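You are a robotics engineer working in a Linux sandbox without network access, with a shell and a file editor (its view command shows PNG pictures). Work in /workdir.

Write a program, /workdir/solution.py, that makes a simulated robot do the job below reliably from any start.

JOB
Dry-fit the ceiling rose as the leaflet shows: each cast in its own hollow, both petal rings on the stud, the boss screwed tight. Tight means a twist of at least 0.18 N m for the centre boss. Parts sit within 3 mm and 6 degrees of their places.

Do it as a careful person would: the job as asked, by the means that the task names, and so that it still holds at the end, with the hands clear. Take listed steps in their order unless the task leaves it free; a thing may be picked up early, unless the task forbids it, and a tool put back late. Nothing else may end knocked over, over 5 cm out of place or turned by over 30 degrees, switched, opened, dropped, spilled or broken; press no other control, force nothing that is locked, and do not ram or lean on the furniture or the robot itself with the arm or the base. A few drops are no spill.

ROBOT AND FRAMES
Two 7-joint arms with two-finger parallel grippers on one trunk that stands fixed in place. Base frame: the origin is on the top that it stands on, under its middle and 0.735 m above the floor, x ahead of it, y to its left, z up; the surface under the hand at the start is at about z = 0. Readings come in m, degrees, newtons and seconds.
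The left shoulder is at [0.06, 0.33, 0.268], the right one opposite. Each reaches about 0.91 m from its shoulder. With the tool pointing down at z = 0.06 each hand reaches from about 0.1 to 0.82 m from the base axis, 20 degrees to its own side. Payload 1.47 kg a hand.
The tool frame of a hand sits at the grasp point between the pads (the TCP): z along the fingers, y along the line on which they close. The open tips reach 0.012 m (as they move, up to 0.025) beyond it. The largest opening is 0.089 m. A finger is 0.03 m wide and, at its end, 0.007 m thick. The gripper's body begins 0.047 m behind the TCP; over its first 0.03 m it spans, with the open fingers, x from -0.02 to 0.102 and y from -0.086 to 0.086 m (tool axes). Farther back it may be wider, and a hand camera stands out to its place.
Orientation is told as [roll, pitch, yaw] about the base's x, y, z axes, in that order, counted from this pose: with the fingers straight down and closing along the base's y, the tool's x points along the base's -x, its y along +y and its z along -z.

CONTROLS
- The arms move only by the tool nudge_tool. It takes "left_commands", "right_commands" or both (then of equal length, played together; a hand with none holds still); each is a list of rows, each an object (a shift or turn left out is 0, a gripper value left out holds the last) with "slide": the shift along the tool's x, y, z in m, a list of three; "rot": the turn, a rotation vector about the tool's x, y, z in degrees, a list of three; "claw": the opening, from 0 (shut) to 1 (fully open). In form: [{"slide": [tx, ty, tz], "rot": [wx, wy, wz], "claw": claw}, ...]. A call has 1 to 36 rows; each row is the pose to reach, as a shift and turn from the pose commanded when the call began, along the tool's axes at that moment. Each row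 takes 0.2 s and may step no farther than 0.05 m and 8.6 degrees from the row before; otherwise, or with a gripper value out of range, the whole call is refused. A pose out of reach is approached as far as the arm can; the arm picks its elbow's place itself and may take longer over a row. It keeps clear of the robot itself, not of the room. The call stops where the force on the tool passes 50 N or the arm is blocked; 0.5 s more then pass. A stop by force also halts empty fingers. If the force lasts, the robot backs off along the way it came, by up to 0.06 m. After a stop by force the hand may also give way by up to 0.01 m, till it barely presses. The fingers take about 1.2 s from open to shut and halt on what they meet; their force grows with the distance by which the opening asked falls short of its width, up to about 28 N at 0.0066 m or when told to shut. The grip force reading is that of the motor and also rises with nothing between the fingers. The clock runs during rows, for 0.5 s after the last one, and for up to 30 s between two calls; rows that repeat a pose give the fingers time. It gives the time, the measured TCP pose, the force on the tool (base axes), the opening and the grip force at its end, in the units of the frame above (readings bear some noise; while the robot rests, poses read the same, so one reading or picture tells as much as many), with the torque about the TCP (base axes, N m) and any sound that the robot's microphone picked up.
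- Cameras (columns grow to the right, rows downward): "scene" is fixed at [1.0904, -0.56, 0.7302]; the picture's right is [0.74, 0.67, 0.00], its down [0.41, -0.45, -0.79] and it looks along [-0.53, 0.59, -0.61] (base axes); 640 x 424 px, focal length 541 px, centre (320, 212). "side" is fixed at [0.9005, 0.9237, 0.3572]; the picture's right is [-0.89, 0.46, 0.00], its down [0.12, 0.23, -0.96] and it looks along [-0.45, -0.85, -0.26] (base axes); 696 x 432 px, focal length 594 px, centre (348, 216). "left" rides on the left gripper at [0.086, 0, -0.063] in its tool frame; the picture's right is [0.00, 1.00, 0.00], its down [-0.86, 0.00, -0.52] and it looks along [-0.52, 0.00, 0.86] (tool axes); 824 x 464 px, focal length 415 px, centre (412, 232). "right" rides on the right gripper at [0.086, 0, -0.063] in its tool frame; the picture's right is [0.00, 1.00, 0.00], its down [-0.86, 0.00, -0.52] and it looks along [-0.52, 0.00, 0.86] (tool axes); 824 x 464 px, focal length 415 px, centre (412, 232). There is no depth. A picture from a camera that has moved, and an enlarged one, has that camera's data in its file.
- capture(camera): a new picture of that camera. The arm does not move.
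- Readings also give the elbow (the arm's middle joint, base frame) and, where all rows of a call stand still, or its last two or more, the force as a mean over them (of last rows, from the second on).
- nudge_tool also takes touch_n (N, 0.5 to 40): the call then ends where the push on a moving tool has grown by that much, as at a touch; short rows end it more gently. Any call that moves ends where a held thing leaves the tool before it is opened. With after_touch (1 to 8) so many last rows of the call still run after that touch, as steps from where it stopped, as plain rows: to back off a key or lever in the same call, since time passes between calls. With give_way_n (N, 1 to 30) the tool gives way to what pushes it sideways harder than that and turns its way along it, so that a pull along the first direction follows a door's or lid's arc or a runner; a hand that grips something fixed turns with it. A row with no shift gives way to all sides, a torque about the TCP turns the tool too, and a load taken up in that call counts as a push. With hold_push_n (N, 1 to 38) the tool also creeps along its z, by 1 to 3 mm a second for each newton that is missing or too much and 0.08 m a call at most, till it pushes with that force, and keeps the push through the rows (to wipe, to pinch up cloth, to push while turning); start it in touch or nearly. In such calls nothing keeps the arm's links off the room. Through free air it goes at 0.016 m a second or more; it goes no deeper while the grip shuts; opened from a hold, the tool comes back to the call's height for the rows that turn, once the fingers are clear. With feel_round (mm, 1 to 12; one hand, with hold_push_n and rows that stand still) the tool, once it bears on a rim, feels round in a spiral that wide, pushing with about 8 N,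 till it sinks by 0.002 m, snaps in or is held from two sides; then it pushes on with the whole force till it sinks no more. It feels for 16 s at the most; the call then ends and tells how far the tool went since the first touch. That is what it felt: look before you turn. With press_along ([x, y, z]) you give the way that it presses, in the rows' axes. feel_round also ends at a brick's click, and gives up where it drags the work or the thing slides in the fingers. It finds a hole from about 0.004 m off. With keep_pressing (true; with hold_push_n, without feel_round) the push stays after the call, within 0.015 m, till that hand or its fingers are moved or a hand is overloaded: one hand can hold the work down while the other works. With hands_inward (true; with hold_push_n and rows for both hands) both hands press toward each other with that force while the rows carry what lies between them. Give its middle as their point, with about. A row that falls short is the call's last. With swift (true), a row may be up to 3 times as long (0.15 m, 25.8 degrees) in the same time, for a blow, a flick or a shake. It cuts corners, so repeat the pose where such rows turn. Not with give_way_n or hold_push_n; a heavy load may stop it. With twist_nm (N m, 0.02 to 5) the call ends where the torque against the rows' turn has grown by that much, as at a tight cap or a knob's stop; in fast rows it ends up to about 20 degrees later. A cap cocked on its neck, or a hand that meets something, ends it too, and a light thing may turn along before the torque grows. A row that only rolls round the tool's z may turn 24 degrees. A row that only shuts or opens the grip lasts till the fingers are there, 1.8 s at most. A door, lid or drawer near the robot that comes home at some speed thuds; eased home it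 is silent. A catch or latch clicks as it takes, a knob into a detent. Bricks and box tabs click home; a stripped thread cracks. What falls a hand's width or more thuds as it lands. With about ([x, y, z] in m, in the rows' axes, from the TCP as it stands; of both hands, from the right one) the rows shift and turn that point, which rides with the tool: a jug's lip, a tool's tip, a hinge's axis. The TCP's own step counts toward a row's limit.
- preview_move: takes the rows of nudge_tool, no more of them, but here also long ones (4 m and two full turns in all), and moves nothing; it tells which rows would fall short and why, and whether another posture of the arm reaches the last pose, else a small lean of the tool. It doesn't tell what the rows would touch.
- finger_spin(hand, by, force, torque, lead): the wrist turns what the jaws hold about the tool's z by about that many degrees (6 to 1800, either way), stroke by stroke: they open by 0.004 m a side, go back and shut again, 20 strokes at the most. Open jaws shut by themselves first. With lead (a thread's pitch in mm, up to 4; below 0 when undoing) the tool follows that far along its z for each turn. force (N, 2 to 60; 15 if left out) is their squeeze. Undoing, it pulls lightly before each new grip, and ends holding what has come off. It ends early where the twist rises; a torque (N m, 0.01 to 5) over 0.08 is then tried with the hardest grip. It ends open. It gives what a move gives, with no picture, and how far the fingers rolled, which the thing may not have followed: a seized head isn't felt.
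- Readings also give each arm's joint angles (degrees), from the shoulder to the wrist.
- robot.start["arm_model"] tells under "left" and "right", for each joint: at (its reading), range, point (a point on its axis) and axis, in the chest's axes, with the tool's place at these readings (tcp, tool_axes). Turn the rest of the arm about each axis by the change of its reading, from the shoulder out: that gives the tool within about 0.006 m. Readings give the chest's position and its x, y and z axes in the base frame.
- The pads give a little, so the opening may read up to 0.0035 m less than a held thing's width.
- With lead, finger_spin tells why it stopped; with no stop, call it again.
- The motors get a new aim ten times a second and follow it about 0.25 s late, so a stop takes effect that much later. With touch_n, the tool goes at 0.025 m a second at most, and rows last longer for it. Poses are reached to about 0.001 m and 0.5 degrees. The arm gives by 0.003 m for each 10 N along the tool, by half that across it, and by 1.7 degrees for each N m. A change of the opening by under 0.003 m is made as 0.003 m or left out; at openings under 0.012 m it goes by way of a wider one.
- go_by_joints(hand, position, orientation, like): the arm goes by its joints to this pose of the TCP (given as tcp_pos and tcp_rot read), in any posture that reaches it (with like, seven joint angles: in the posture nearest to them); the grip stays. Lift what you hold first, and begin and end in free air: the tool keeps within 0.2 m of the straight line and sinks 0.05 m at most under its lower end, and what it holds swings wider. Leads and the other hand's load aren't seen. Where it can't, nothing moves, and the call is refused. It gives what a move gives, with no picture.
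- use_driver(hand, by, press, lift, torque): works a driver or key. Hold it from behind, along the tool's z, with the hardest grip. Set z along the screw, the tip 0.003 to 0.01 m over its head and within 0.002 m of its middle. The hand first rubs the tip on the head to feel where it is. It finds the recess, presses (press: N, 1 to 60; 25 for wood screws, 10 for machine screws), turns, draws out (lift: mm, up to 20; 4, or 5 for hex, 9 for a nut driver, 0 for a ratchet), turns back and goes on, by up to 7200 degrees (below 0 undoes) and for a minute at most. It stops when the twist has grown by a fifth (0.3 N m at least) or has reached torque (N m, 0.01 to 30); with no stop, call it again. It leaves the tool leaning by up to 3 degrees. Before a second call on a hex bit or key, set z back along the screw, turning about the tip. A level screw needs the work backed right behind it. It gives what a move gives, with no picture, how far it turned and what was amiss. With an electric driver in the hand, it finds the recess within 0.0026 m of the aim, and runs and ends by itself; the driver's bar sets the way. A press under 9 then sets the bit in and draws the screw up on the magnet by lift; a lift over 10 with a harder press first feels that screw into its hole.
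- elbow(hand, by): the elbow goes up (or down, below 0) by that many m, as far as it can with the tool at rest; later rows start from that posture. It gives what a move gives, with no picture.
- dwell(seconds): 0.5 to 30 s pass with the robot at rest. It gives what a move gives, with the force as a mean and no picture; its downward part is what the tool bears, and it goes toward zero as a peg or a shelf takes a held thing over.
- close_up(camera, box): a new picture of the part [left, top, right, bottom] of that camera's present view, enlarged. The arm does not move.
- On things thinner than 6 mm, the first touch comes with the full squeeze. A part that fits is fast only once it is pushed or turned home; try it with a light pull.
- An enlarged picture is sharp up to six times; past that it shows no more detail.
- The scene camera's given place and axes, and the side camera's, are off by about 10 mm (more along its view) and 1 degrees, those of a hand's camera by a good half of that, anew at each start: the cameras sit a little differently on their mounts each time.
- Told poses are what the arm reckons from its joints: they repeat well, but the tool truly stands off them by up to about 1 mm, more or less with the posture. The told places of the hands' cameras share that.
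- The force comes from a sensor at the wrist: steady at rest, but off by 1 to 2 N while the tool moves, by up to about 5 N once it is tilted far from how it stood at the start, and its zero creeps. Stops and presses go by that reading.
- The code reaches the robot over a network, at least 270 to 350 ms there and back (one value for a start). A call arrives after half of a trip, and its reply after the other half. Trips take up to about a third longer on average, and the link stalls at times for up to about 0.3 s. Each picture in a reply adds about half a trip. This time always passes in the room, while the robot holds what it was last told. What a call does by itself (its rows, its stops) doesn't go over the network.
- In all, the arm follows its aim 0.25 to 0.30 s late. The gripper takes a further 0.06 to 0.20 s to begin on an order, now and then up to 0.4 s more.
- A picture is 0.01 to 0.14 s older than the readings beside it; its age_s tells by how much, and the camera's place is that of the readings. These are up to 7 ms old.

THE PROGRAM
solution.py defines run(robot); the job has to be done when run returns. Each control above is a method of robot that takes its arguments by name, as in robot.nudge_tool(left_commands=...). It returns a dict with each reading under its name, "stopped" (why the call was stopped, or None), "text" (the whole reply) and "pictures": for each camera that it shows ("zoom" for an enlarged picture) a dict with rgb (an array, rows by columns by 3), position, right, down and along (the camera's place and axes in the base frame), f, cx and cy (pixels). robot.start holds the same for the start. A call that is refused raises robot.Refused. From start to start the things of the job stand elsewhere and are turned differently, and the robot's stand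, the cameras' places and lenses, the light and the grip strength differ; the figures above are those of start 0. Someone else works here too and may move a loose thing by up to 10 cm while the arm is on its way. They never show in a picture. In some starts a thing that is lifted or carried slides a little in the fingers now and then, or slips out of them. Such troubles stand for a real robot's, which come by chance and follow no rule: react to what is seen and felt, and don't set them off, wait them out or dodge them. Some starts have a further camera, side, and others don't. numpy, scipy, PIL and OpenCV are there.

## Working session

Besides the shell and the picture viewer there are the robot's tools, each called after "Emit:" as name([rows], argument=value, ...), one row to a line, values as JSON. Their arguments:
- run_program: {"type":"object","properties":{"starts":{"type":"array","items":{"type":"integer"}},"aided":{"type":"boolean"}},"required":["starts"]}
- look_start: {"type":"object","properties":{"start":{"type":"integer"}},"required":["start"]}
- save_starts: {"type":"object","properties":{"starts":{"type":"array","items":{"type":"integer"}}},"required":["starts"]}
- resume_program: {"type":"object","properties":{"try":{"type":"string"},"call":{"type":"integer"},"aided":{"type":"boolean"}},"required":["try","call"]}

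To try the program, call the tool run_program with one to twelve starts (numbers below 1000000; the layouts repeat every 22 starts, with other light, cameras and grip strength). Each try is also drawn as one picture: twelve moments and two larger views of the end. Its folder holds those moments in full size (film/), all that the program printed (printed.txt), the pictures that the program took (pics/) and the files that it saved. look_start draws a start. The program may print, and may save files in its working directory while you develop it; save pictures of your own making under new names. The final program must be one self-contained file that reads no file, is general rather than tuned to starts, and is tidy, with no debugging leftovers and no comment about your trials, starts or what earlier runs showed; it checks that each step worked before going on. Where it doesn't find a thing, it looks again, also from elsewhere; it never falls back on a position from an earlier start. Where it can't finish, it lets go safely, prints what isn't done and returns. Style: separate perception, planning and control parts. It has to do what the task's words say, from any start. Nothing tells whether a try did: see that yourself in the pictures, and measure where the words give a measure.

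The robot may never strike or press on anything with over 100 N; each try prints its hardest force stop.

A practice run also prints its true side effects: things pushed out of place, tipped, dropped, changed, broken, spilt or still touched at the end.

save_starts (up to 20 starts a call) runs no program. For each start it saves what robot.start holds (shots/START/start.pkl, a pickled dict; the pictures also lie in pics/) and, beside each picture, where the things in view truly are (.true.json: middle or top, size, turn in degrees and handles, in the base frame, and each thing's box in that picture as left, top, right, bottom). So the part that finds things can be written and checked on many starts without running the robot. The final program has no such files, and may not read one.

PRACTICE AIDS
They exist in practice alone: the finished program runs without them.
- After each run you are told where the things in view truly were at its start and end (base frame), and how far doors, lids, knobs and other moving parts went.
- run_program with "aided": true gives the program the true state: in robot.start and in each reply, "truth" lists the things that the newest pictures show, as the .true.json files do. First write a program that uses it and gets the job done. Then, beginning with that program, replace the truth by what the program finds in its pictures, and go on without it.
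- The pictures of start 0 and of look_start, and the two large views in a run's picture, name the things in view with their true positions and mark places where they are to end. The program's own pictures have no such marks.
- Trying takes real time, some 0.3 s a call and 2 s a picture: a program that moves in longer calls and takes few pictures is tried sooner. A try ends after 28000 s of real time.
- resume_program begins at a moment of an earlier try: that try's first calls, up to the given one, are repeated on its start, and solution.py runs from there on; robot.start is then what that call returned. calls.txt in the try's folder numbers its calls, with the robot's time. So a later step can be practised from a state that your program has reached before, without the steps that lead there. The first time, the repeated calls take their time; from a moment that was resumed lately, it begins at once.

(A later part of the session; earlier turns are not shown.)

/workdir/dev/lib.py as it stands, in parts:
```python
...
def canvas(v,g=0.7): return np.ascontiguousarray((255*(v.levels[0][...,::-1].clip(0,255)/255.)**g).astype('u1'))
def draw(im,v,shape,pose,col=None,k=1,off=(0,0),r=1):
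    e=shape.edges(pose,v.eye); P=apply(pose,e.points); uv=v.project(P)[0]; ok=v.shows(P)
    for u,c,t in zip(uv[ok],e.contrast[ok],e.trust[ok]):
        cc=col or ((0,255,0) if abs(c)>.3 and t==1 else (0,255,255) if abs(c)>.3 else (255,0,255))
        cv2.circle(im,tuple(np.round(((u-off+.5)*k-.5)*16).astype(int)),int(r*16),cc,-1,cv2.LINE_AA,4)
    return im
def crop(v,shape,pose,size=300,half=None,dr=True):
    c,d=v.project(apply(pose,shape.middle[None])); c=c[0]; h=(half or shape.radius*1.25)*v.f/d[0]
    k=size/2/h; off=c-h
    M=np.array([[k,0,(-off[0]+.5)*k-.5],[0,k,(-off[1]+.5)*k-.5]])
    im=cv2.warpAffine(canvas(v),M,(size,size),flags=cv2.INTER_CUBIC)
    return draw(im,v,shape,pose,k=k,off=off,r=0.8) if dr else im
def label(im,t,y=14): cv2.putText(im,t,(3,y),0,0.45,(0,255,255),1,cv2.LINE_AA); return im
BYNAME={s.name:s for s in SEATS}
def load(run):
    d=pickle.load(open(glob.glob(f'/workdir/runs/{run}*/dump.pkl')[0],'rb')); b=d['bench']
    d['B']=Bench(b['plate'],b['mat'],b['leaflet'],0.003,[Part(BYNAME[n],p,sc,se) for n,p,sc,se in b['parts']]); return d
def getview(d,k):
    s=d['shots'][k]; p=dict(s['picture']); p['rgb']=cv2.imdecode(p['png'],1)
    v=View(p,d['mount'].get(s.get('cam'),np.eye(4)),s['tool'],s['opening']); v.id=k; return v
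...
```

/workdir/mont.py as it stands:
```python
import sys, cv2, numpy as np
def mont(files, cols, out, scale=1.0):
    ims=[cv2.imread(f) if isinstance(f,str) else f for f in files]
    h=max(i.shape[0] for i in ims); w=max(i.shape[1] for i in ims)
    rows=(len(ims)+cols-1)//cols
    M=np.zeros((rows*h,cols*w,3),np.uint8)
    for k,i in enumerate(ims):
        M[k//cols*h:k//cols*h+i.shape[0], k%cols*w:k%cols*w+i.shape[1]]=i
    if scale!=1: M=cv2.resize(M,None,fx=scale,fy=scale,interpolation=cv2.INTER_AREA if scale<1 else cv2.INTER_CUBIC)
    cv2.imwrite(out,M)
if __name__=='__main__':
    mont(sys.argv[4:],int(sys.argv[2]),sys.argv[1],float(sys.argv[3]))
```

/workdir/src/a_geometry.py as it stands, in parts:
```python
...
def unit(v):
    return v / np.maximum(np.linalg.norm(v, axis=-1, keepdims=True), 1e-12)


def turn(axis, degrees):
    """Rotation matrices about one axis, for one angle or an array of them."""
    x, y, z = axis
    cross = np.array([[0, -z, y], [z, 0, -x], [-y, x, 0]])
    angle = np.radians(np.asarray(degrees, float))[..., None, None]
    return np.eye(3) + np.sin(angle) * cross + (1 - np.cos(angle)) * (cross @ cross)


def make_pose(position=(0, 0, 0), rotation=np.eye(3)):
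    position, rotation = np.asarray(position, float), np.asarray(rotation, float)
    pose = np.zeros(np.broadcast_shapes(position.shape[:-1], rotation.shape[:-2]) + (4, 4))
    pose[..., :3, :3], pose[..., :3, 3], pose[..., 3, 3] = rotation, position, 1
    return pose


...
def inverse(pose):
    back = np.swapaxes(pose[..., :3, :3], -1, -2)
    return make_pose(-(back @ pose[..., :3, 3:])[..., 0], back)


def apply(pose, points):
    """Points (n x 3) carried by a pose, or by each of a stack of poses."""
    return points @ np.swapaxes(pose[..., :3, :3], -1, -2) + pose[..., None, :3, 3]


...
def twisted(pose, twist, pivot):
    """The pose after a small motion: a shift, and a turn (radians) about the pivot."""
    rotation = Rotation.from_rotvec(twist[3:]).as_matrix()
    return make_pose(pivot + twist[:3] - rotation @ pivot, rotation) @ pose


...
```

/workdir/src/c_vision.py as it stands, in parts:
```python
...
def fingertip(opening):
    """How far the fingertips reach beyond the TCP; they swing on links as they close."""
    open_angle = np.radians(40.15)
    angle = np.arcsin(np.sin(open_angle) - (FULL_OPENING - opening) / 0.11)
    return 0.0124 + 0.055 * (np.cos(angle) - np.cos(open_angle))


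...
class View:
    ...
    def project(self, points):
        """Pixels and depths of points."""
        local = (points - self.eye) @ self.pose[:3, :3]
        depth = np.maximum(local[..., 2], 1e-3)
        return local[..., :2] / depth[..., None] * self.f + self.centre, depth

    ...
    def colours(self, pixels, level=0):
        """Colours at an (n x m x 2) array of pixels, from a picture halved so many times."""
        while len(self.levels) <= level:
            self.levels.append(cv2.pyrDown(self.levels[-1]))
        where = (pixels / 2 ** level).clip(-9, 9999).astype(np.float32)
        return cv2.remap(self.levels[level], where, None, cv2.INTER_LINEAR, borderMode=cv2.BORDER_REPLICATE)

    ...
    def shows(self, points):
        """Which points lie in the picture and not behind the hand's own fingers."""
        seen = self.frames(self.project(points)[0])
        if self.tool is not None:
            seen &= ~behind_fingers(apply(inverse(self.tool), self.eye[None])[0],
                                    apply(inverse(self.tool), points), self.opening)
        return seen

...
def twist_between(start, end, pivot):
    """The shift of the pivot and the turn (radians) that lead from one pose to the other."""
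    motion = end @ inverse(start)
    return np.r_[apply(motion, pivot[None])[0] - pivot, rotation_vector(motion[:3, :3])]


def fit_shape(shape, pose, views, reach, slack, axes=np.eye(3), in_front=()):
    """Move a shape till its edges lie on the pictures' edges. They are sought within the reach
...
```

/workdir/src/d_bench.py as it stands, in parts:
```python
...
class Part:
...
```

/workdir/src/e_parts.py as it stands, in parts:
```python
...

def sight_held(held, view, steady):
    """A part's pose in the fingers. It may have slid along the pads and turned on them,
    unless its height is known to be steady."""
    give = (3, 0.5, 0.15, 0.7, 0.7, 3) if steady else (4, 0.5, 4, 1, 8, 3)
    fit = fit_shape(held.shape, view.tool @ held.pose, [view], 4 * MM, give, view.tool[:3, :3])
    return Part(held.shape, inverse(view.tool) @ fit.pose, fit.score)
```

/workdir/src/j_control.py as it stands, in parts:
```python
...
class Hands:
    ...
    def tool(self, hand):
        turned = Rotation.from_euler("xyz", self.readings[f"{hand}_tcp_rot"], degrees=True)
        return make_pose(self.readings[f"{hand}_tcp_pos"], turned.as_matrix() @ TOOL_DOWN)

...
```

```bash
cd /workdir; cat src/g_paths.py
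```

```text
# ======================================================================================
# Planning: clearance, paths and places to look from
# ======================================================================================

HAND_BOXES = np.array([[(-0.030, -0.052, -0.150), (0.030, 0.052, -0.045)],    # body
                       [(0.072, -0.018, -0.092), (0.109, 0.018, -0.051)],     # camera
                       [(0.030, -0.010, -0.150), (0.090, 0.010, -0.090)],     # its stick
                       [(-0.057, -0.020, -0.117), (-0.030, 0.020, -0.073)]])  # plug
HAND_BALLS = np.array([(0, 0.025, -0.12, 0.045), (0, -0.025, -0.12, 0.045), (0, 0.05, -0.06, 0.04),
                       (0, -0.05, -0.06, 0.04), (0, 0.035, 0, 0.03), (0, -0.035, 0, 0.03),
                       (0.092, 0, -0.072, 0.025), (0.06, 0, -0.12, 0.025), (-0.03, 0, -0.095, 0.03)])
TRUNK_BALLS = np.array([(*centre, radius) for start, end, radius in (
    ((0, 0, 0.02), (0, 0, 0.08), 0.05), ((0.03, 0, 0.09), (-0.06, 0, 0.09), 0.035),
    ((-0.04, 0, 0.1), (-0.14, 0, 0.7), 0.025),
    ((0.06, 0.33, 0.02), (0.06, 0.33, 0.2), 0.065), ((0.06, -0.33, 0.02), (0.06, -0.33, 0.2), 0.065),
) for centre in rod_points(start, end, 0.05)])
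STUD_POINTS = np.vstack([at_height(circle(3 * MM, 4), z) for z in np.linspace(0, STUD_HEIGHT, 7)])


def other_hand(hand):
    return HANDS[1 - HANDS.index(hand)]


def hand_boxes(opening):
    return np.vstack([finger_boxes(opening), HAND_BOXES])


def leaflet_distance(bench, points):
    """From the board, and from the stand behind it."""
    local = apply(inverse(bench.leaflet), points)
    length, half = LEAFLET_SIZE[0] / 2, LEAFLET_SIZE[1] / 2
    board = box_distance(apply(inverse(LEAFLET_ON_FOOT), local), (-length, -half, -0.006), (length, half, 0))
    return np.minimum(board, box_distance(local, (-0.17, -half, 0), (-0.06, half, 0.1)))


def ball_gap(centres, radii, others):
    """The least gap between each of a stack of ball sets and a set of other balls."""
    squared = np.sum(centres ** 2, -1)[..., None] + np.sum(others[:, :3] ** 2, 1) - 2 * centres @ others[:, :3].T
    return (np.sqrt(squared.clip(0)) - others[:, 3] - radii[:, None]).min((-1, -2))


def body_balls(hand, joints):
    """Centres and radii of the balls that cover an arm and its hand."""
    centres = np.concatenate([arm_balls(hand, joints), apply(tool_pose(hand, joints), HAND_BALLS[:, :3])], -2)
    return centres, np.r_[ARM_BALLS[:, 3], HAND_BALLS[:, 3]]


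def clutter(bench, parts):
    """Points on the stud and on these parts."""
    return np.vstack([apply(bench.plate, STUD_POINTS)] + [apply(part.pose, part.shape.shell) for part in parts])


def box_gap(tools, boxes, points, limit):
    """For each tool pose, the least distance of points from its boxes, up to a limit."""
    gaps = np.full(len(tools), limit)
    if len(points):
        low, high = boxes[:, 0].min(0) - limit, boxes[:, 1].max(0) + limit
        for batch in np.array_split(np.arange(len(tools)), 1 + len(tools) * len(points) // 400000):
            local = apply(inverse(tools[batch]), points)
            rows, columns = np.nonzero(np.all((local > low) & (local < high), -1))
            near = box_distance(local[rows, columns][:, None], boxes[:, 0], boxes[:, 1]).min(1, initial=limit)
            np.minimum.at(gaps, batch[rows], near)
    return gaps


def ground_gap(bench, tools, points):
    """For each tool pose, the least height over the ground of points that ride with the tool."""
    places = apply(tools, points)
    return (places[..., 2] - bench.ground(places, 3 * MM)).min(-1)


def hand_gaps(bench, tools, opening, parts, limit=0.02):
    """For each tool pose, the hand's gaps to the ground, and to the parts and the leaflet."""
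    boxes = hand_boxes(opening)
    corners = np.vstack([box_corners(*box) for box in boxes])
    rim = apply(bench.leaflet @ LEAFLET_ON_FOOT, LEAFLET.points)
    from_leaflet = np.minimum(leaflet_distance(bench, apply(tools, corners)).min(1),
                              box_gap(tools, boxes, rim, limit + bench.doubt)) - bench.doubt
    from_parts = box_gap(tools, boxes, clutter(bench, parts), limit)
    return ground_gap(bench, tools, corners), np.minimum(from_parts, from_leaflet)


def travel(start, end):
    """About how long a move between postures takes, in degrees of the slowest joint."""
    return (np.abs(end - start) * [1, 1, 1, 1, 0.6, 0.6, 0.4]).max(-1)


class Reach:
    """Where one arm can go from its present joints while the other one stands still."""

    def __init__(self, bench, hand, joints, other_joints):
        self.bench, self.hand, self.joints = bench, hand, joints
        self.other = np.c_[body_balls(other_hand(hand), other_joints)]
        self.margin = 4 * MM + bench.doubt
        self.turning_range = self._turning_range()

    def _turning_range(self):
        """How far the first joint turns either way before the shoulder's hub meets the leaflet."""
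        angles = np.arange(-168.0, 169, 2)
        hub = (ARM_BALLS[:, 4] == 1) & (ARM_BALLS[:, 2] < 0)
        centres = arm_balls(self.hand, np.outer(angles, np.eye(7)[0]))[:, hub]
        gaps = (leaflet_distance(self.bench, centres) - ARM_BALLS[hub, 3]).min(1)
        stretch = np.cumsum(gaps < 2 * MM)
        clear = np.flatnonzero(gaps >= 2 * MM)
        own = angles[stretch == stretch[clear[np.abs(angles[clear] - self.joints[0]).argmin()]]]
        return own[0], own[-1]

    def arm_room(self, joints):
        """For a stack of postures, the room left over from the margins that the arm keeps."""
        centres, radii = body_balls(self.hand, joints)
        link = np.r_[ARM_BALLS[:, 4], [6] * len(HAND_BALLS)]
        arm, upper, outer, wrist = (link > 0) & (link < 6), link == 1, link >= 3, link >= 5
        # With the upper arm upright the robot holds its first joint only loosely.
        sway = 2 + 14 * np.exp(-np.abs(joints[:, 1]) / 7)
        swayed = [(centres[:, upper] - shoulder(self.hand)) @ turn(EZ, way * sway) + shoulder(self.hand) for way in (-1, 1)]
        leaflet = leaflet_distance(self.bench, np.hstack([centres[:, arm], *swayed]))
        itself = np.linalg.norm(centres[:, wrist, None] - centres[:, None, link <= 1], axis=-1)
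        return np.min([
            (leaflet - np.r_[radii[arm], radii[upper], radii[upper]]).min(1) - self.margin,
            (centres[:, arm, 2] - radii[arm] - self.bench.ground(centres[:, arm], 0.05)).min(1) - 0.042,
            ball_gap(centres[:, outer], radii[outer], TRUNK_BALLS) - 0.01,
            ball_gap(centres, radii, self.other) - 0.04,
            (itself - radii[wrist, None] - radii[link <= 1]).min((1, 2)) - 0.02], 0)

    def postures(self, tools, swivels=(0, -15, -30, -50, 20, -75, 45, 75)):
        """For a stack of tool poses, the joints with the least swivel that leave room,
        and for which of the poses there are any."""
        joints, found = np.zeros((len(tools), 7)), np.zeros(len(tools), bool)
        todo = np.arange(len(tools))
        for swivel in swivels:
            if not len(todo):
                break
            solution, solved = solve_joints(self.hand, tools[todo], swivel)
            clear = solved & (solution[:, 0] > self.turning_range[0]) & (solution[:, 0] < self.turning_range[1])
            if clear.any():
                clear[clear] = self.arm_room(solution[clear]) >= 0
            joints[todo[clear]], found[todo[clear]] = solution[clear], True
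            todo = todo[~clear & (solved | (swivel != 0))]
        return joints, found

    def parked(self):
        """A posture high up at the arm's own side."""
        headings = SIDE[self.hand] * np.array([-25, -15, -40, -5, 10])
        places = shoulder(self.hand) + at_height(arc(0.33, headings), 0.17)
        joints, found = self.postures(make_pose(places, turn(EZ, headings + 180) @ TOOL_DOWN))
        return joints[found][0] if found.any() else self.joints

    def viewpoints(self, targets, distances, leans):
        """Postures, and camera poses, from which the hand's camera looks at one of the targets.
        A lean is the camera's from the vertical; at 31 degrees the fingers point straight down."""
        choices = itertools.product(targets, distances, leans, range(0, 360, 20))
        target, distance, lean, yaw = map(np.array, zip(*choices))
        axes = turn(EZ, yaw) @ turn(EY, 31.17 - lean) @ TOOL_DOWN @ CAMERA_IN_TOOL[:3, :3]
        cameras = make_pose(target - distance[:, None] * axes[:, :, 2], axes)
        tools = cameras @ inverse(CAMERA_IN_TOOL)
        joints, found = self.postures(tools, (0, -30, -60, 30))
        if found.any():
            found[found] = np.min(hand_gaps(self.bench, tools[found], FULL_OPENING, self.bench.parts, 0.04), 0) > 0.03
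        return joints[found], cameras[found]


class Router:
    """Finds an arm's way through free air, as postures to pass straight between."""

    def __init__(self, reach, opening, load=None):
        """A load is a part whose pose is given in the tool's frame."""
        self.reach, self.hand, self.opening, self.load = reach, reach.hand, opening, load

    def room(self, joints):
        """Room to spare for the arm, for the hand and for its load, in each posture."""
        bench, tools = self.reach.bench, tool_pose(self.hand, joints)
        margin = 0.012 if self.load else 0.025
        rooms = [self.reach.arm_room(joints),
                 np.min(hand_gaps(bench, tools, self.opening, bench.parts, 0.03), 0) - margin]
        if self.load:
            shell = apply(self.load.pose, self.load.shape.shell)
            box = np.array([[self.load.shape.low, self.load.shape.high]])
            rooms.append(np.min([ground_gap(bench, tools, shell),
                                 box_gap(tools @ self.load.pose, box, clutter(bench, bench.parts), 0.03),
                                 leaflet_distance(bench, apply(tools, shell)).min(1) - bench.doubt], 0) - margin)
        return np.stack(rooms, 1)

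    def passable(self, start, end):
        """Whether a straight move in the joints is clear, and of a kind that the robot accepts."""
        joints = np.linspace(start, end, 4 + int(np.abs(end - start) @ [0.6, 0.6, 0.3, 0.4, 0.2, 0.3, 0.15]))
        places = tool_pose(self.hand, joints)[:, :3, 3]
        if places[:, 2].min() < places[[0, -1], 2].min() - 0.04:
            return False
        if np.linalg.norm(places - np.linspace(places[0], places[-1], len(places)), axis=1).max() > 0.17:
            return False
        room = self.room(joints)
        return np.all(room >= np.minimum(room[[0, -1]].min(0), 0) - 1.5 * MM)

    def waypoints(self, start, goal, wide):
        """Postures between and above the two ends; for a wide search also scattered ones."""
        shares = np.linspace(0, 1, 5)
        between = start + (goal - start) * shares[:, None]
        tools = tool_pose(self.hand, between)
        tools[:, 2, 3] = np.interp(shares, [0, 1], tools[[0, -1], 2, 3])
        points = []
        for rise in (0, 0.015, 0.035, 0.07, 0.14, 0.24, 0.34):
            joints, solved = solve_joints(self.hand, shifted(tools, rise * EZ), near=between)
            points += [joints[solved], between[~solved] + np.array([0, -1, 0, 0.3, 0, 0.5, 0]) * 130 * rise]
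        points = np.vstack(points)
        if wide:
            scatter = np.random.default_rng(0).normal(size=(8, *points.shape)) * [15, 10, 15, 15, 15, 15, 50]
            points = np.vstack([points, *(points + scatter)])
        points = points[np.all((points > JOINT_LOW) & (points < JOINT_HIGH), 1)]
        return points[self.room(points).min(1) >= 0] if len(points) else points

    def route(self, goal, barred=()):
        """The postures on the way to the goal, or None. A load is kept low, so that it can't
        fall far. Barred are pairs of postures between which the robot would not go."""
        start = self.reach.joints
        for wide in (False, True):
            nodes = np.vstack([start, goal, self.waypoints(start, goal, wide)])
            heights = tool_pose(self.hand, nodes)[:, 2, 3]
            costs = (20 + travel(nodes[:, None], nodes)) * (1 + (8 if self.load else 0.3) * np.add.outer(heights, heights))
            for ends in barred:
                costs[np.ix_(*(np.abs(nodes - end).max(1) < 8 for end in ends))] = 0
            cleared = set()
            for _ in range(400):
                before = dijkstra(costs, indices=0, return_predecessors=True)[1]
                if before[1] < 0:
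                    break
                path = [1]
                while path[0]:
                    path.insert(0, before[path[0]])
                for leg in zip(path, path[1:]):
                    if leg not in cleared and not self.passable(*nodes[list(leg)]):
                        costs[leg] = 0
                        break
                    cleared.add(leg)
                else:
                    return nodes[path[1:]]
        return None


def in_sight(bench, cameras, points):
    """For each pose of a hand's camera, which points it shows well with the fingers open."""
    local = apply(inverse(cameras), points)
    across, down = np.abs(local[..., 0]) / local[..., 2], local[..., 1] / local[..., 2]
    seen = (local[..., 2] > 0) & (across < 0.88) & (np.abs(down) < 0.48) & ((down < 0.12) | (across < 0.33))
    to_eye = cameras[:, None, :3, 3] - points
    seen &= (angle_between(to_eye, EZ) < 48) & (np.linalg.norm(to_eye, axis=-1) < 0.52)
    for share in np.linspace(0.1, 0.9, 9):
        seen &= leaflet_distance(bench, points + share * to_eye) > 0.02
    return seen


def plate_views(reach, earlier):
    """Postures that show the whole plate; first those turned farthest from the earlier views."""
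    joints, cameras = reach.viewpoints([reach.bench.plate[:3, 3]], [0.34], [-10, 10, 31])
    merit = -0.1 * travel(reach.joints, joints) - 0.2 * np.abs(joints[:, 2])
    if earlier and len(joints):
        turns = [np.linalg.norm(rotation_vector(cameras[:, :3, :3] @ view.told[:3, :3].T), axis=1) for view in earlier]
        merit += np.degrees(np.min(turns, 0)).clip(0, 95)
    return joints[np.argsort(-merit)]


def leaflet_views(reach):
    """Postures from which the camera faces the leaflet, the squarest first."""
    board = reach.bench.leaflet @ LEAFLET_ON_FOOT
    joints, cameras = reach.viewpoints([board[:3, 3] + 0.03 * EZ], [0.40, 0.46], [31, 45])
    return joints[np.argsort(angle_between(-cameras[:, :3, 2], board[:3, 2]) + 0.1 * travel(reach.joints, joints))]


def spot_views(reach, place, earlier):
    """Postures that show a place from near, first those that add most to the earlier views."""
    joints, cameras = reach.viewpoints([place], [0.26, 0.33], [-20, 0, 15, 31])
    to_eye = cameras[:, :3, 3] - place
    merit = -0.1 * travel(reach.joints, joints) - 0.2 * np.abs(joints[:, 2]) - 100 * np.linalg.norm(to_eye, axis=1)
    for view in earlier:
        merit += angle_between(to_eye, view.eye - place).clip(0, 40)
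    order = np.argsort(-merit)
    return joints[order[in_sight(reach.bench, cameras[order], place[None])[:, 0]]]


def survey_points(bench, border):
    """Where loose parts may lie: on the mat and within a border round it."""
    x, y = (np.linspace(-half, half, int(half / 0.02)) for half in MAT_SIZE / 2 + border)
    points = apply(bench.mat, np.array(list(itertools.product(x, y, [0.01]))))
    return points[leaflet_distance(bench, points) > 0.03]


def plan_survey(reaches, points, cameras_so_far=()):
    """Hands and postures that show each point from two places, besides the cameras so far."""
    targets = points[::max(1, len(points) // 30)]
    options = [reach.viewpoints(targets, [0.33], [-20, 0, 20]) for reach in reaches]
    hands = [reach.hand for reach, (joints, _) in zip(reaches, options) for _ in joints]
    joints, cameras = (np.vstack(column) for column in zip(*options))
    cameras = np.vstack([cameras, np.reshape(cameras_so_far, (-1, 4, 4))])
    seen, to_eye = in_sight(reaches[0].bench, cameras, points), unit(cameras[:, None, :3, 3] - points)
    worth = seen * to_eye[..., 2] ** 2
    wanted, chosen = np.full(len(points), 2.0), []

    def take(k):
        wanted[seen[k]] -= 1
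        worth[:, seen[k]] *= angle_between(to_eye[:, seen[k]], to_eye[k, seen[k]]) > 18

    for k in range(len(joints), len(cameras)):
        take(k)
    while len(joints) and len(chosen) < 12:
        gains = (worth[:len(joints)] @ wanted.clip(0)) * (1 - np.abs(joints) @ [0, 0, 0.002, 0, 0, 0, 0.0007])
        if gains.max() < 0.4 + 0.006 * len(points):
            break
        chosen.append(gains.argmax())
        take(chosen[-1])
    order = [reach.hand for reach in reaches]
    return sorted(((hands[k], joints[k]) for k in chosen), key=lambda look: (order.index(look[0]), look[1][6]))
```

```bash
cd /workdir; cat src/h_grasps.py
```

```text
# ======================================================================================
# Planning: how to hold a part, and where to take it
# ======================================================================================

APPROACH = 0.07       # the hand comes in, and leaves, so far along its fingers
LIFT = 0.035          # a part is raised so far, and hovers so far over where it goes
RELEASE_SPARE = 8 * MM


def backed(tools, distance):
    return tools @ make_pose(-distance * EZ)


def tool_tilt(tools):
    return angle_between(tools[..., :3, 2], -EZ)


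def entry_depth(shape):
    """How far a part goes down from where it enters its hollow, or meets the stud, to its seat."""
    return HOLLOW_DEPTH if len(SEATS[shape]) > 1 else STUD_HEIGHT - SEATS[shape][0, 2, 3]


def hover_height(shape):
    return max(LIFT, entry_depth(shape) + 15 * MM)


@dataclass
class Grips:
    """Ways to hold a part: the tool's poses in the part's frame, the widths there, and their costs."""
    poses: np.ndarray
    widths: np.ndarray
    costs: np.ndarray

    def __getitem__(self, k):
        return Grips(self.poses[k], self.widths[k], self.costs[k])


@functools.cache
def all_grips(shape):
    """The pads lie on the part's walls along a grip line. The hand may be pitched about that line, set
    aside along the pads, and take more or less of the wall than the part's seat just leaves free."""
    free = shape.wall - 2 * MM - (HOLLOW_DEPTH if len(SEATS[shape]) > 1 else 0.2 * (shape.wall - 6 * MM))
    lines = shape.grip_lines or [(np.zeros(3), way, 2 * shape.high[0]) for way in range(0, 180, 15)]
    pitches = [0, *np.outer([10, 20, *range(30, 180, 15)], [1, -1]).ravel()]
    wall = np.arange(0.25 * MM, shape.wall, 0.5 * MM) - shape.wall + free / 2
    rows = []
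    for pitch, aside, more in itertools.product(pitches, np.array([0, 11, -11]) * MM, np.array([0, -1, -2, 3.5]) * MM):
        pitched = turn(EY, pitch) @ TOOL_DOWN
        on_pad = (np.abs(aside + wall * pitched[2, 0]) < 15 * MM) & (wall * pitched[2, 2] < free / 2 + more)
        if on_pad.sum() * 0.5 * MM < 4 * MM or (abs(pitch) > 40 and more < 0):
            continue
        for (point, way, width), flip in itertools.product(lines, (-90, 90)):
            rotation = turn(EZ, way + flip) @ pitched
            place = point + (shape.wall - free / 2) * EZ + rotation @ (-aside, 0, free / 2 + more - fingertip(width))
            cost = 40 * abs(aside) + max(50 * more, -200 * more) + 12 * abs(point[1]) + (width > 3 * shape.high[1])
            rows.append((make_pose(place, rotation), width, cost))
    grips = Grips(*map(np.array, zip(*rows)))
    return grips[box_gap(grips.poses, HAND_BOXES, shape.shell, 0.01) >= 0.01]


def lowest_of_hand(tools, widths):
    corners = np.array([[box_corners(*box) for box in hand_boxes(width)] for width in np.unique(widths)])
    own = corners.reshape(len(corners), -1, 3)[np.unique(widths, return_inverse=True)[1]]
    return apply(tools, own)[..., 2].min(-1)


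def hand_costs(bench, tools, widths, spare, parts, least=1.4 * MM):
    """The cost of coming close to things on the way in and as the fingers move; infinite at a touch."""
    costs = np.zeros(len(tools))
    for width, (back, gape) in itertools.product(
            np.unique(widths), [(0, 0), (0, spare), (0.015, spare), (0.04, spare), (APPROACH, spare)]):
        k = np.flatnonzero((widths == width) & np.isfinite(costs))
        if len(k):
            ground, things = hand_gaps(bench, backed(tools[k], back), min(width + gape, FULL_OPENING), parts, 8 * MM)
            touch = np.minimum(ground, things) < least
            costs[k] = np.where(touch, np.inf, np.maximum(costs[k], (8 * MM - things) / (4 * MM)))
    return costs


def arm_costs(reach, tools, costs, rise):
    """Add the cost of the arm's posture. Also give its joints when backed off, and when raised."""
    costs, (drawn_back, raised) = np.array(costs), np.zeros((2, len(tools), 7))
    k = np.flatnonzero(np.isfinite(costs))
    joints, found = reach.postures(tools[k])
    costs[k], k, joints = np.where(found, costs[k], np.inf), k[found], joints[found]
    if len(k):
        for store, poses in ((drawn_back, backed(tools[k], APPROACH)), (raised, shifted(tools[k], rise * EZ))):
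            store[k], solved = solve_joints(reach.hand, poses, near=joints)
            costs[k[~solved | (reach.arm_room(store[k]) < -MM)]] = np.inf
        cramped = (12 - np.minimum(joints - JOINT_LOW, JOINT_HIGH - joints).min(1)).clip(0) / 10
        costs[k] += np.abs(joints[:, 2]) / 80 + cramped + (20 - np.abs(joints[:, 5])).clip(0) / 10
    return costs, drawn_back, raised


@dataclass
class Pick:
    """A grip, the opening to come in with and the posture to come in from. With a skew the
    fingers come down askew on the part, and turn it into the grip as they close."""
    hand: str
    grip: np.ndarray
    width: float
    opening: float
    joints: np.ndarray
    skew: float = 0

    def tool(self, part):
        return part.pose @ flat_pose(0, 0, 0, self.skew) @ self.grip


@dataclass
class Drop:
    """Where a part is let go, in which seat if any, and the posture that holds it above there."""
    pose: np.ndarray
    seat: int
    joints: np.ndarray


class Transfers:
    """Plans how an arm takes a part to a seat, or else to a better place on the mat."""

    def __init__(self, bench, reaches, failed=()):
        """Failed are the tool's poses in grips that have not worked."""
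        self.bench, self.reaches, self.failed = bench, reaches, failed

    def picks(self, reach, part, grips, skew=0):
        """The grips by which the arm can take the part, cheapest first, and the picks for them."""
        tools, others = part.pose @ flat_pose(0, 0, 0, skew) @ grips.poses, self.bench.others(part)
        usable = (tool_tilt(tools) < 62) & (np.abs(grips.poses[:, 1, 3] * skew) < 0.6)
        grips, tools = grips[usable], tools[usable]
        spares = np.full(len(tools), (16 + abs(skew)) * MM)
        costs = hand_costs(self.bench, tools, grips.widths, (16 + abs(skew)) * MM, others)
        tight = np.flatnonzero((costs > 0.7) & (skew == 0))
        narrow = hand_costs(self.bench, tools[tight], grips.widths[tight], 8 * MM, others) + 0.7
        spares[tight[narrow < costs[tight]]], costs[tight] = 8 * MM, np.minimum(narrow, costs[tight])
        costs += grips.costs + tool_tilt(tools) / 30
        for failed in self.failed:
            costs += 2 * close_poses(tools, failed, 0.02, 12)
        costs, joints, _ = arm_costs(reach, tools, costs, LIFT)
        costs += travel(reach.joints, joints) / 400
        costs -= close_poses(backed(tools, APPROACH), tool_pose(reach.hand, reach.joints), 0.01, 7)
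        openings = np.minimum(grips.widths + spares, FULL_OPENING)
        order = np.argsort(costs)[:np.isfinite(costs).sum()]
        return (replace(grips, costs=costs)[order],
                [Pick(reach.hand, grips.poses[k], grips.widths[k], openings[k], joints[k], skew) for k in order])

    def seatings(self, reach, shape, grips, others, start_joints, least=1.4 * MM):
        """The cheapest way to a free seat, as cost, number of the grip and drop."""
        box = np.array([[shape.low, shape.high]])
        loose = [apply(other.pose, other.shape.shell) for other in others if other.seat is None]
        turns = flat_pose(0, 0, 0, np.linspace(0, 360, shape.likenesses, endpoint=False))
        goals = [(seat, self.bench.seat_pose(shape, seat) @ turned) for seat in self.bench.free_seats(shape) for turned in turns]
        seats, poses = map(np.array, zip(*goals))
        blocked = box_gap(poses, box, np.vstack([np.zeros((0, 3)), *loose]), MM) < 0
        k, goal = (index.ravel() for index in np.indices((len(grips.costs), len(goals))))
        tools = poses[goal] @ grips.poses[k]
        near = [other for other in others if self.bench.over_plate(other.middle, 0.15)]
        costs = hand_costs(self.bench, tools, grips.widths[k], RELEASE_SPARE, near, least) + np.where(blocked[goal], np.inf, 0)
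        costs, _, joints = arm_costs(reach, tools, costs + grips.costs[k] + tool_tilt(tools) / 15, hover_height(shape))
        costs += travel(start_joints[k], joints) / 200
        best = costs.argmin()
        return costs[best], k[best], Drop(poses[goal[best]], seats[goal[best]], joints[best])

    def to_seat(self, part):
        """The best pick and drop that seat the part at one go, or None."""
        grips = all_grips(part.shape)
        pitch = tool_tilt(grips.poses)
        floor = lowest_of_hand(grips.poses, grips.widths)
        plain = (pitch < 1) & (np.abs(floor - floor[0]) < 0.1 * MM)
        pitched = (pitch > 1) & (pitch < (31 if len(SEATS[part.shape]) > 1 else 21) * (part.shape is not BOSS))
        best = (np.inf, None)
        for tier in (plain, pitched & (floor > floor[0] - 0.55 * MM)):
            for reach in self.reaches if best[0] > 2 and tier.any() else ():
                options, picks = self.picks(reach, part, grips[tier])
                if picks:
                    starts = np.array([pick.joints for pick in picks])
                    cost, k, drop = self.seatings(reach, part.shape, options[:60], self.bench.others(part), starts)
                    if cost < best[0]:
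                        best = cost, (picks[k], drop)
        return best[1]

    def free_places(self, shape, others):
        """Level poses on the mat with room round them."""
        x, y = (np.linspace(-half, half, int(half / 0.02)) for half in MAT_SIZE / 2 - 0.035)
        poses = self.bench.mat @ flat_pose(*map(np.ravel, np.meshgrid(x, y, 0, np.arange(0, 360, 30))))
        corners = apply(poses, box_corners(shape.low, shape.high)[::2])
        poses = poses[self.bench.over_mat(corners, -0.015).all(1)]
        rim = apply(self.bench.plate, PLATE_RIM.points)
        points = np.vstack([rim - 0.01 * EZ, clutter(self.bench, others)])
        gaps = box_gap(poses, np.array([[shape.low, shape.high]]), points, 0.025)
        return poses[(gaps >= 0.025) & ~self.bench.over_plate(poses[:, :3, 3])]

    def rests(self, reach, part, grips, others):
        """Ways to set the part down, cheap ones first, as the grip's number, the drop and the part at rest.
        Let go with a slight lean it settles on its bottom; failing that, a fallen part is laid on its side."""
        shape, options = part.shape, []
        for lean in [0, 15, -15, 30, -30] + [90, -90] * bool(tilt_of(part.pose) > 60):
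            rotations = Rotation.from_rotvec(grips.poses[:, :3, 1] * np.radians(lean)).as_matrix()
            tools = make_pose(rotation=rotations) @ grips.poses
            heights = np.maximum(-shape.lowest(rotations), 2 * MM - lowest_of_hand(tools, grips.widths))
            sideways = abs(lean) == 90
            fall = heights + (shape.lowest(rotations) if sideways else rotations[:, 2] @ shape.middle - shape.middle[2])
            costs = grips.costs + fall / (3 * MM) + tool_tilt(tools) / 30 + 20 * sideways
            options += [(costs[k], k, make_pose(heights[k] * EZ, rotations[k]), sideways)
                        for k in np.flatnonzero((fall < 12 * MM) & (tool_tilt(tools) < 62))]
        places = self.free_places(shape, others)
        detour = np.linalg.norm(places[:, None, :3, 3] - [self.bench.plate[:3, 3], part.middle], axis=-1) @ [4, 2]
        options.sort(key=lambda option: option[0])
        for _, k, attitude, sideways in options[:8] + [option for option in options[8:] if option[3]][:4]:
            tools = places @ attitude @ grips.poses[k]
            costs = hand_costs(self.bench, tools, np.full(len(tools), grips.widths[k]), RELEASE_SPARE, others)
            costs, _, joints = arm_costs(reach, tools, costs + detour, LIFT)
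            costs += np.linalg.norm(rotation_vector(places[:, :3, :3] @ attitude[:3, :3] @ part.pose[:3, :3].T), axis=1) / 6
            for _ in range(4):
                n = costs.argmin()
                if np.isfinite(costs[n]):
                    drop = Drop(places[n] @ attitude, None, joints[n])
                    yield k, drop, Part(shape, drop.pose if sideways else places[n])
                    costs[close_poses(places, places[n], 0.1, 70)] = np.inf

    def to_mat(self, part):
        """A pick and a drop that bring the part to where it can be seated from, or a step nearer to that."""
        others = self.bench.others(part)
        for skew in [0] + [20, -20, 35, -35, 50, -50] * (part.shape is BORDER):
            options = [(reach, *self.picks(reach, part, all_grips(part.shape), skew)) for reach in self.reaches]
            for reach, grips, picks in sorted(options, key=lambda option: option[1].costs.min(initial=np.inf)):
                for k, drop, at_rest in self.rests(reach, part, grips, others) if picks else ():
                    afterwards = Transfers(replace(self.bench, parts=[*others, at_rest]), self.reaches)
                    if tilt_of(at_rest.pose) > 45 or afterwards.to_seat(at_rest):
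                        return picks[k], drop
        return None
```

```bash
cd /workdir; cat > dev/t14.py <<'EOF'
exec(open('/workdir/dev/lib.py').read())
d=load(sys.argv[1]); ids=[int(a) for a in sys.argv[2:]]
ims=[]
for vid,name,pose,plate in d['marks']:
    if vid in ids:
        v=getview(d,vid); im=canvas(v); draw(im,v,BYNAME[name],pose)
        if plate is not None: draw(im,v,PLATE,plate,col=(0,0,255))
        ims.append(label(im,str(vid)))
mont(ims,2,'view/a.png')
EOF
python dev/t14.py 013 23 27 31 37
```

```text
(no output)
```

View /workdir/view/a.png

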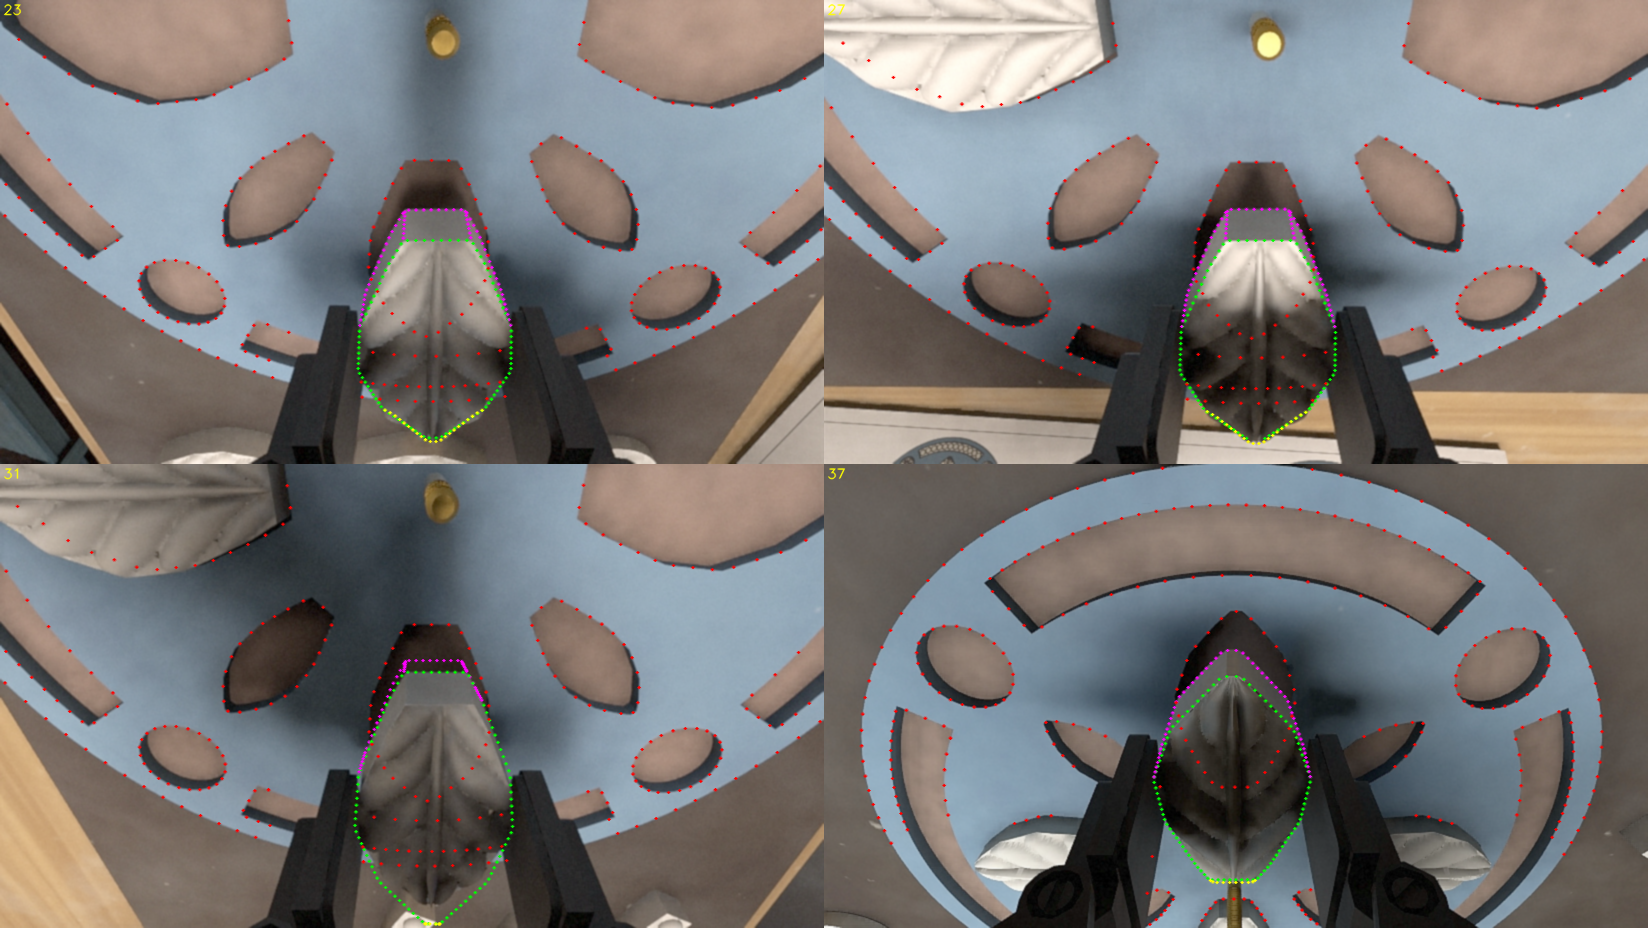

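```bash
cd /workdir; python - <<'EOF'
import re
p='src/e_parts.py'; s=open(p).read()
i=s.index('def sight_held')
s=s[:i]+'''class InShade:
    """A part under the hand, whose shadow leaves open which side of an edge is the brighter."""
    tint = None

    def __init__(self, shape):
        self.shape, self.middle = shape, shape.middle

    def edges(self, pose, eye):
        edges = self.shape.edges(pose, eye)
        return replace(edges, contrast=0 * edges.contrast, trust=3 * edges.trust)


def best_outlined(shape, view, poses, pose):
    """Of many poses near a pose, the one whose edges lie best on the picture's."""
    edges = shape.edges(pose, view.eye)
    pixels = view.project(apply(pose, edges.points))[0]
    run = view.project(apply(pose, edges.points + 1e-4 * edges.tangents))[0] - pixels
    across = 2.5 * unit(run[:, ::-1] * (1, -1))
    weights = edges.trust * np.linalg.norm(run, axis=1) * view.shows(apply(pose, edges.points))
    pixels = view.project(apply(poses, edges.points))[0]
    one, other = (view.colours(pixels + side, 1) for side in (across, -across))
    step = np.linalg.norm(one - other, axis=-1) / (np.maximum(one, other).min(-1) + 15)
    return poses[(step.clip(0, 0.3) @ weights).argmax()]


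def sight_held(held, view):
    """A part's pose in the fingers: about as it was, or else slid along the pads and turned on them."""
    shape, axes, pose = InShade(held.shape), view.tool[:3, :3], view.tool @ held.pose
    steady = fit_shape(shape, pose, [view], 2 * MM, (1.5, 0.5, 0.15, 0.7, 0.7, 3), axes)
    x, z, pitch = map(np.ravel, np.meshgrid(np.arange(-8, 8.1), np.arange(-3, 9.1), np.arange(-24, 25, 3)))
    pinch = make_pose(fingertip(view.opening) * EZ - 3 * MM * EZ)
    slides = view.tool @ pinch @ make_pose(np.c_[x, 0 * x, z] * MM, turn(EY, pitch)) @ inverse(pinch) @ held.pose
    slid = fit_shape(shape, best_outlined(held.shape, view, slides, pose), [view], 1.5 * MM, (2, 0.5, 2, 1, 4, 3), axes)
    return steady, slid
'''
open(p,'w').write(s)
EOF
cat > dev/t15.py <<'EOF'
exec(open('/workdir/dev/lib.py').read())
d=load('013'); rng=np.random.default_rng(0)
def tw(a,b): return np.round(twist_between(a,b,a[:3,3])*[1e3,1e3,1e3,57.3,57.3,57.3],1)
M={m[0]:m for m in d['marks']}
ims=[]
for b,h in [(22,23),(26,27),(30,31),(30,32),(30,33),(36,37)]:
    vb=getview(d,b); v=getview(d,h); held=Part(BROAD_LEAF,inverse(vb.tool)@M[b][2])
    t=time.time(); st,sl=sight_held(held,v)
    print(h,'steady',tw(held.pose,inverse(v.tool)@st.pose),'%.2f'%st.score,'slid',tw(held.pose,inverse(v.tool)@sl.pose),'%.2f'%sl.score,'%.2fs'%(time.time()-t))
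    ims+= [crop(v,BROAD_LEAF,st.pose,400),crop(v,BROAD_LEAF,sl.pose,400)]
    for k in range(4):
        tws=np.r_[rng.uniform(-4,4)*MM,0,-rng.uniform(0,5)*MM,0,np.radians(rng.uniform(-12,12)),0]
        h2=Part(BROAD_LEAF,twisted(held.pose,tws,np.array([0,0,0.02])))
        st,sl=sight_held(h2,v)
        print('     pert',np.round(tws*[1e3,1e3,1e3,57,57,57],1),'steady %.2f'%st.score,'slid',tw(held.pose,inverse(v.tool)@sl.pose),'%.2f'%sl.score)
mont(ims,4,'view/a.png')
EOF
python dev/t15.py
```

```text
23 steady [ 0.8 -0.9 -0.1  0.  -0.1 -0.1] 0.77 slid [ 0.8 -0.9  0.5  0.1  0.6 -0.1] 0.76 0.27s
     pert [  1.1   0.   -1.3   0.  -11.    0. ] steady 0.46 slid [ 1.  -0.9 -0.6 -0.  -0.3 -0.2] 0.78
     pert [-3.9  0.  -4.1  0.   9.9  0. ] steady 0.53 slid [ 0.8 -0.9  0.7  0.1  0.8 -0.2] 0.76
     pert [ 0.9  0.  -3.6  0.   1.   0. ] steady 0.64 slid [ 0.9 -0.9 -0.6 -0.  -0.5 -0.2] 0.78
     pert [  3.5   0.   -4.1   0.  -11.9   0. ] steady 0.51 slid [ 1.  -0.9 -0.6 -0.  -0.3 -0.2] 0.78
27 steady [ 1.1 -0.1  0.   0.  -0.2 -0.4] 0.75 slid [ 0.9 -0.1  0.3  0.  -0.2 -0.4] 0.76 0.11s
     pert [ 2.9  0.  -0.2  0.   5.5  0. ] steady 0.63 slid [ 1.  -0.1  0.3  0.1 -0.2 -0.4] 0.76
     pert [-2.6  0.  -4.3  0.   1.   0. ] steady 0.43 slid [ 0.9 -0.1  0.3  0.  -0.3 -0.4] 0.76
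     pert [ -1.6   0.   -2.1   0.  -11.3   0. ] steady 0.44 slid [ 0.8 -0.1  0.4  0.  -0.3 -0.4] 0.76
     pert [-3.   0.  -3.4  0.   3.5  0. ] steady 0.44 slid [ 1.  -0.1  0.2  0.  -0.2 -0.4] 0.76
31 steady [ 0.7 -1.3  0.1  0.1  0.3 -0.6] 0.67 slid [  1.1  -0.5   8.8  -0.2 -25.   -0.8] 0.51 0.12s
     pert [ 0.9  0.  -1.9  0.  11.9  0. ] steady 0.42 slid [ 3.7 -0.1  2.  -0.5 -6.4 -0.7] 0.50
     pert [ 3.8  0.  -3.4  0.   3.6  0. ] steady 0.53 slid [ -0.6   0.    9.   -0.5 -21.3  -0.1] 0.52
     pert [ 1.5  0.  -1.9  0.  -8.7  0. ] steady 0.46 slid [ 3.8 -0.1  1.9 -0.6 -6.4 -0.7] 0.50
     pert [ 1.8  0.  -2.6  0.  -4.5  0. ] steady 0.48 slid [ 3.1 -0.1  2.6 -0.6 -7.  -0.8] 0.50
32 steady [ 1.1 -0.7  0.  -0.3 -0.7 -1.1] 0.60 slid [ -2.8  -0.7   3.4  -1.1 -21.1  -0.5] 0.71 0.16s
     pert [-0.1  0.  -4.4  0.  10.4  0. ] steady 0.46 slid [ -2.8  -0.7   3.8  -0.8 -20.1  -0.5] 0.73
     pert [-1.1  0.  -2.9  0.  -4.3  0. ] steady 0.50 slid [ -2.8  -0.7   3.4  -1.1 -21.2  -0.5] 0.71
     pert [ 0.8  0.  -1.7  0.  -2.6  0. ] steady 0.61 slid [ -4.2  -0.6   4.7  -0.3 -28.6  -0.6] 0.66
     pert [ 3.1  0.  -1.1  0.   2.9  0. ] steady 0.54 slid [ -2.7  -0.8   3.3  -0.7 -20.8  -0.4] 0.73
33 steady [ 0.9 -0.5 -0.  -0.6 -0.8 -1.8] 0.58 slid [ -5.8  -0.9   4.6  -0.5 -27.3  -0.8] 0.69 0.10s
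     pert [-3.3  0.  -4.2  0.   6.9  0. ] steady 0.48 slid [ -2.3  -0.6   3.3  -1.2 -18.9  -0.6] 0.66
     pert [ -2.1   0.   -4.4   0.  -10.5   0. ] steady 0.48 slid [ -5.4  -1.    3.9  -0.3 -27.5  -0.5] 0.74
     pert [-1.3  0.  -0.8  0.  -1.2  0. ] steady 0.49 slid [ -5.9  -0.8   4.9  -0.5 -27.4  -1. ] 0.69
     pert [  2.4   0.   -1.2   0.  -10.7   0. ] steady 0.70 slid [ -5.8  -0.8   4.7  -0.5 -27.5  -0.8] 0.69
37 steady [-0.1  1.6  0.  -0.2 -0.1 -0.3] 0.82 slid [ -5.3   0.3   9.5   0.  -16.2   0.9] 0.48 0.10s
     pert [-0.8  0.  -1.   0.  -9.8  0. ] steady 0.46 slid [ 1.6  0.5  4.8 -0.7 10.2  1.7] 0.58
     pert [ 0.6  0.  -1.5  0.   4.1  0. ] steady 0.67 slid [ 5.8  0.4  3.1  0.4 17.1 -2.5] 0.53
     pert [-2.4  0.  -4.7  0.  -3.2  0. ] steady 0.43 slid [ 4.8  0.5  4.   0.4 16.3 -2.5] 0.54
     pert [-3.2  0.  -3.1  0.  10.2  0. ] steady 0.46 slid [ 4.6  0.1  5.1 -0.1 17.5  0.8] 0.52
```

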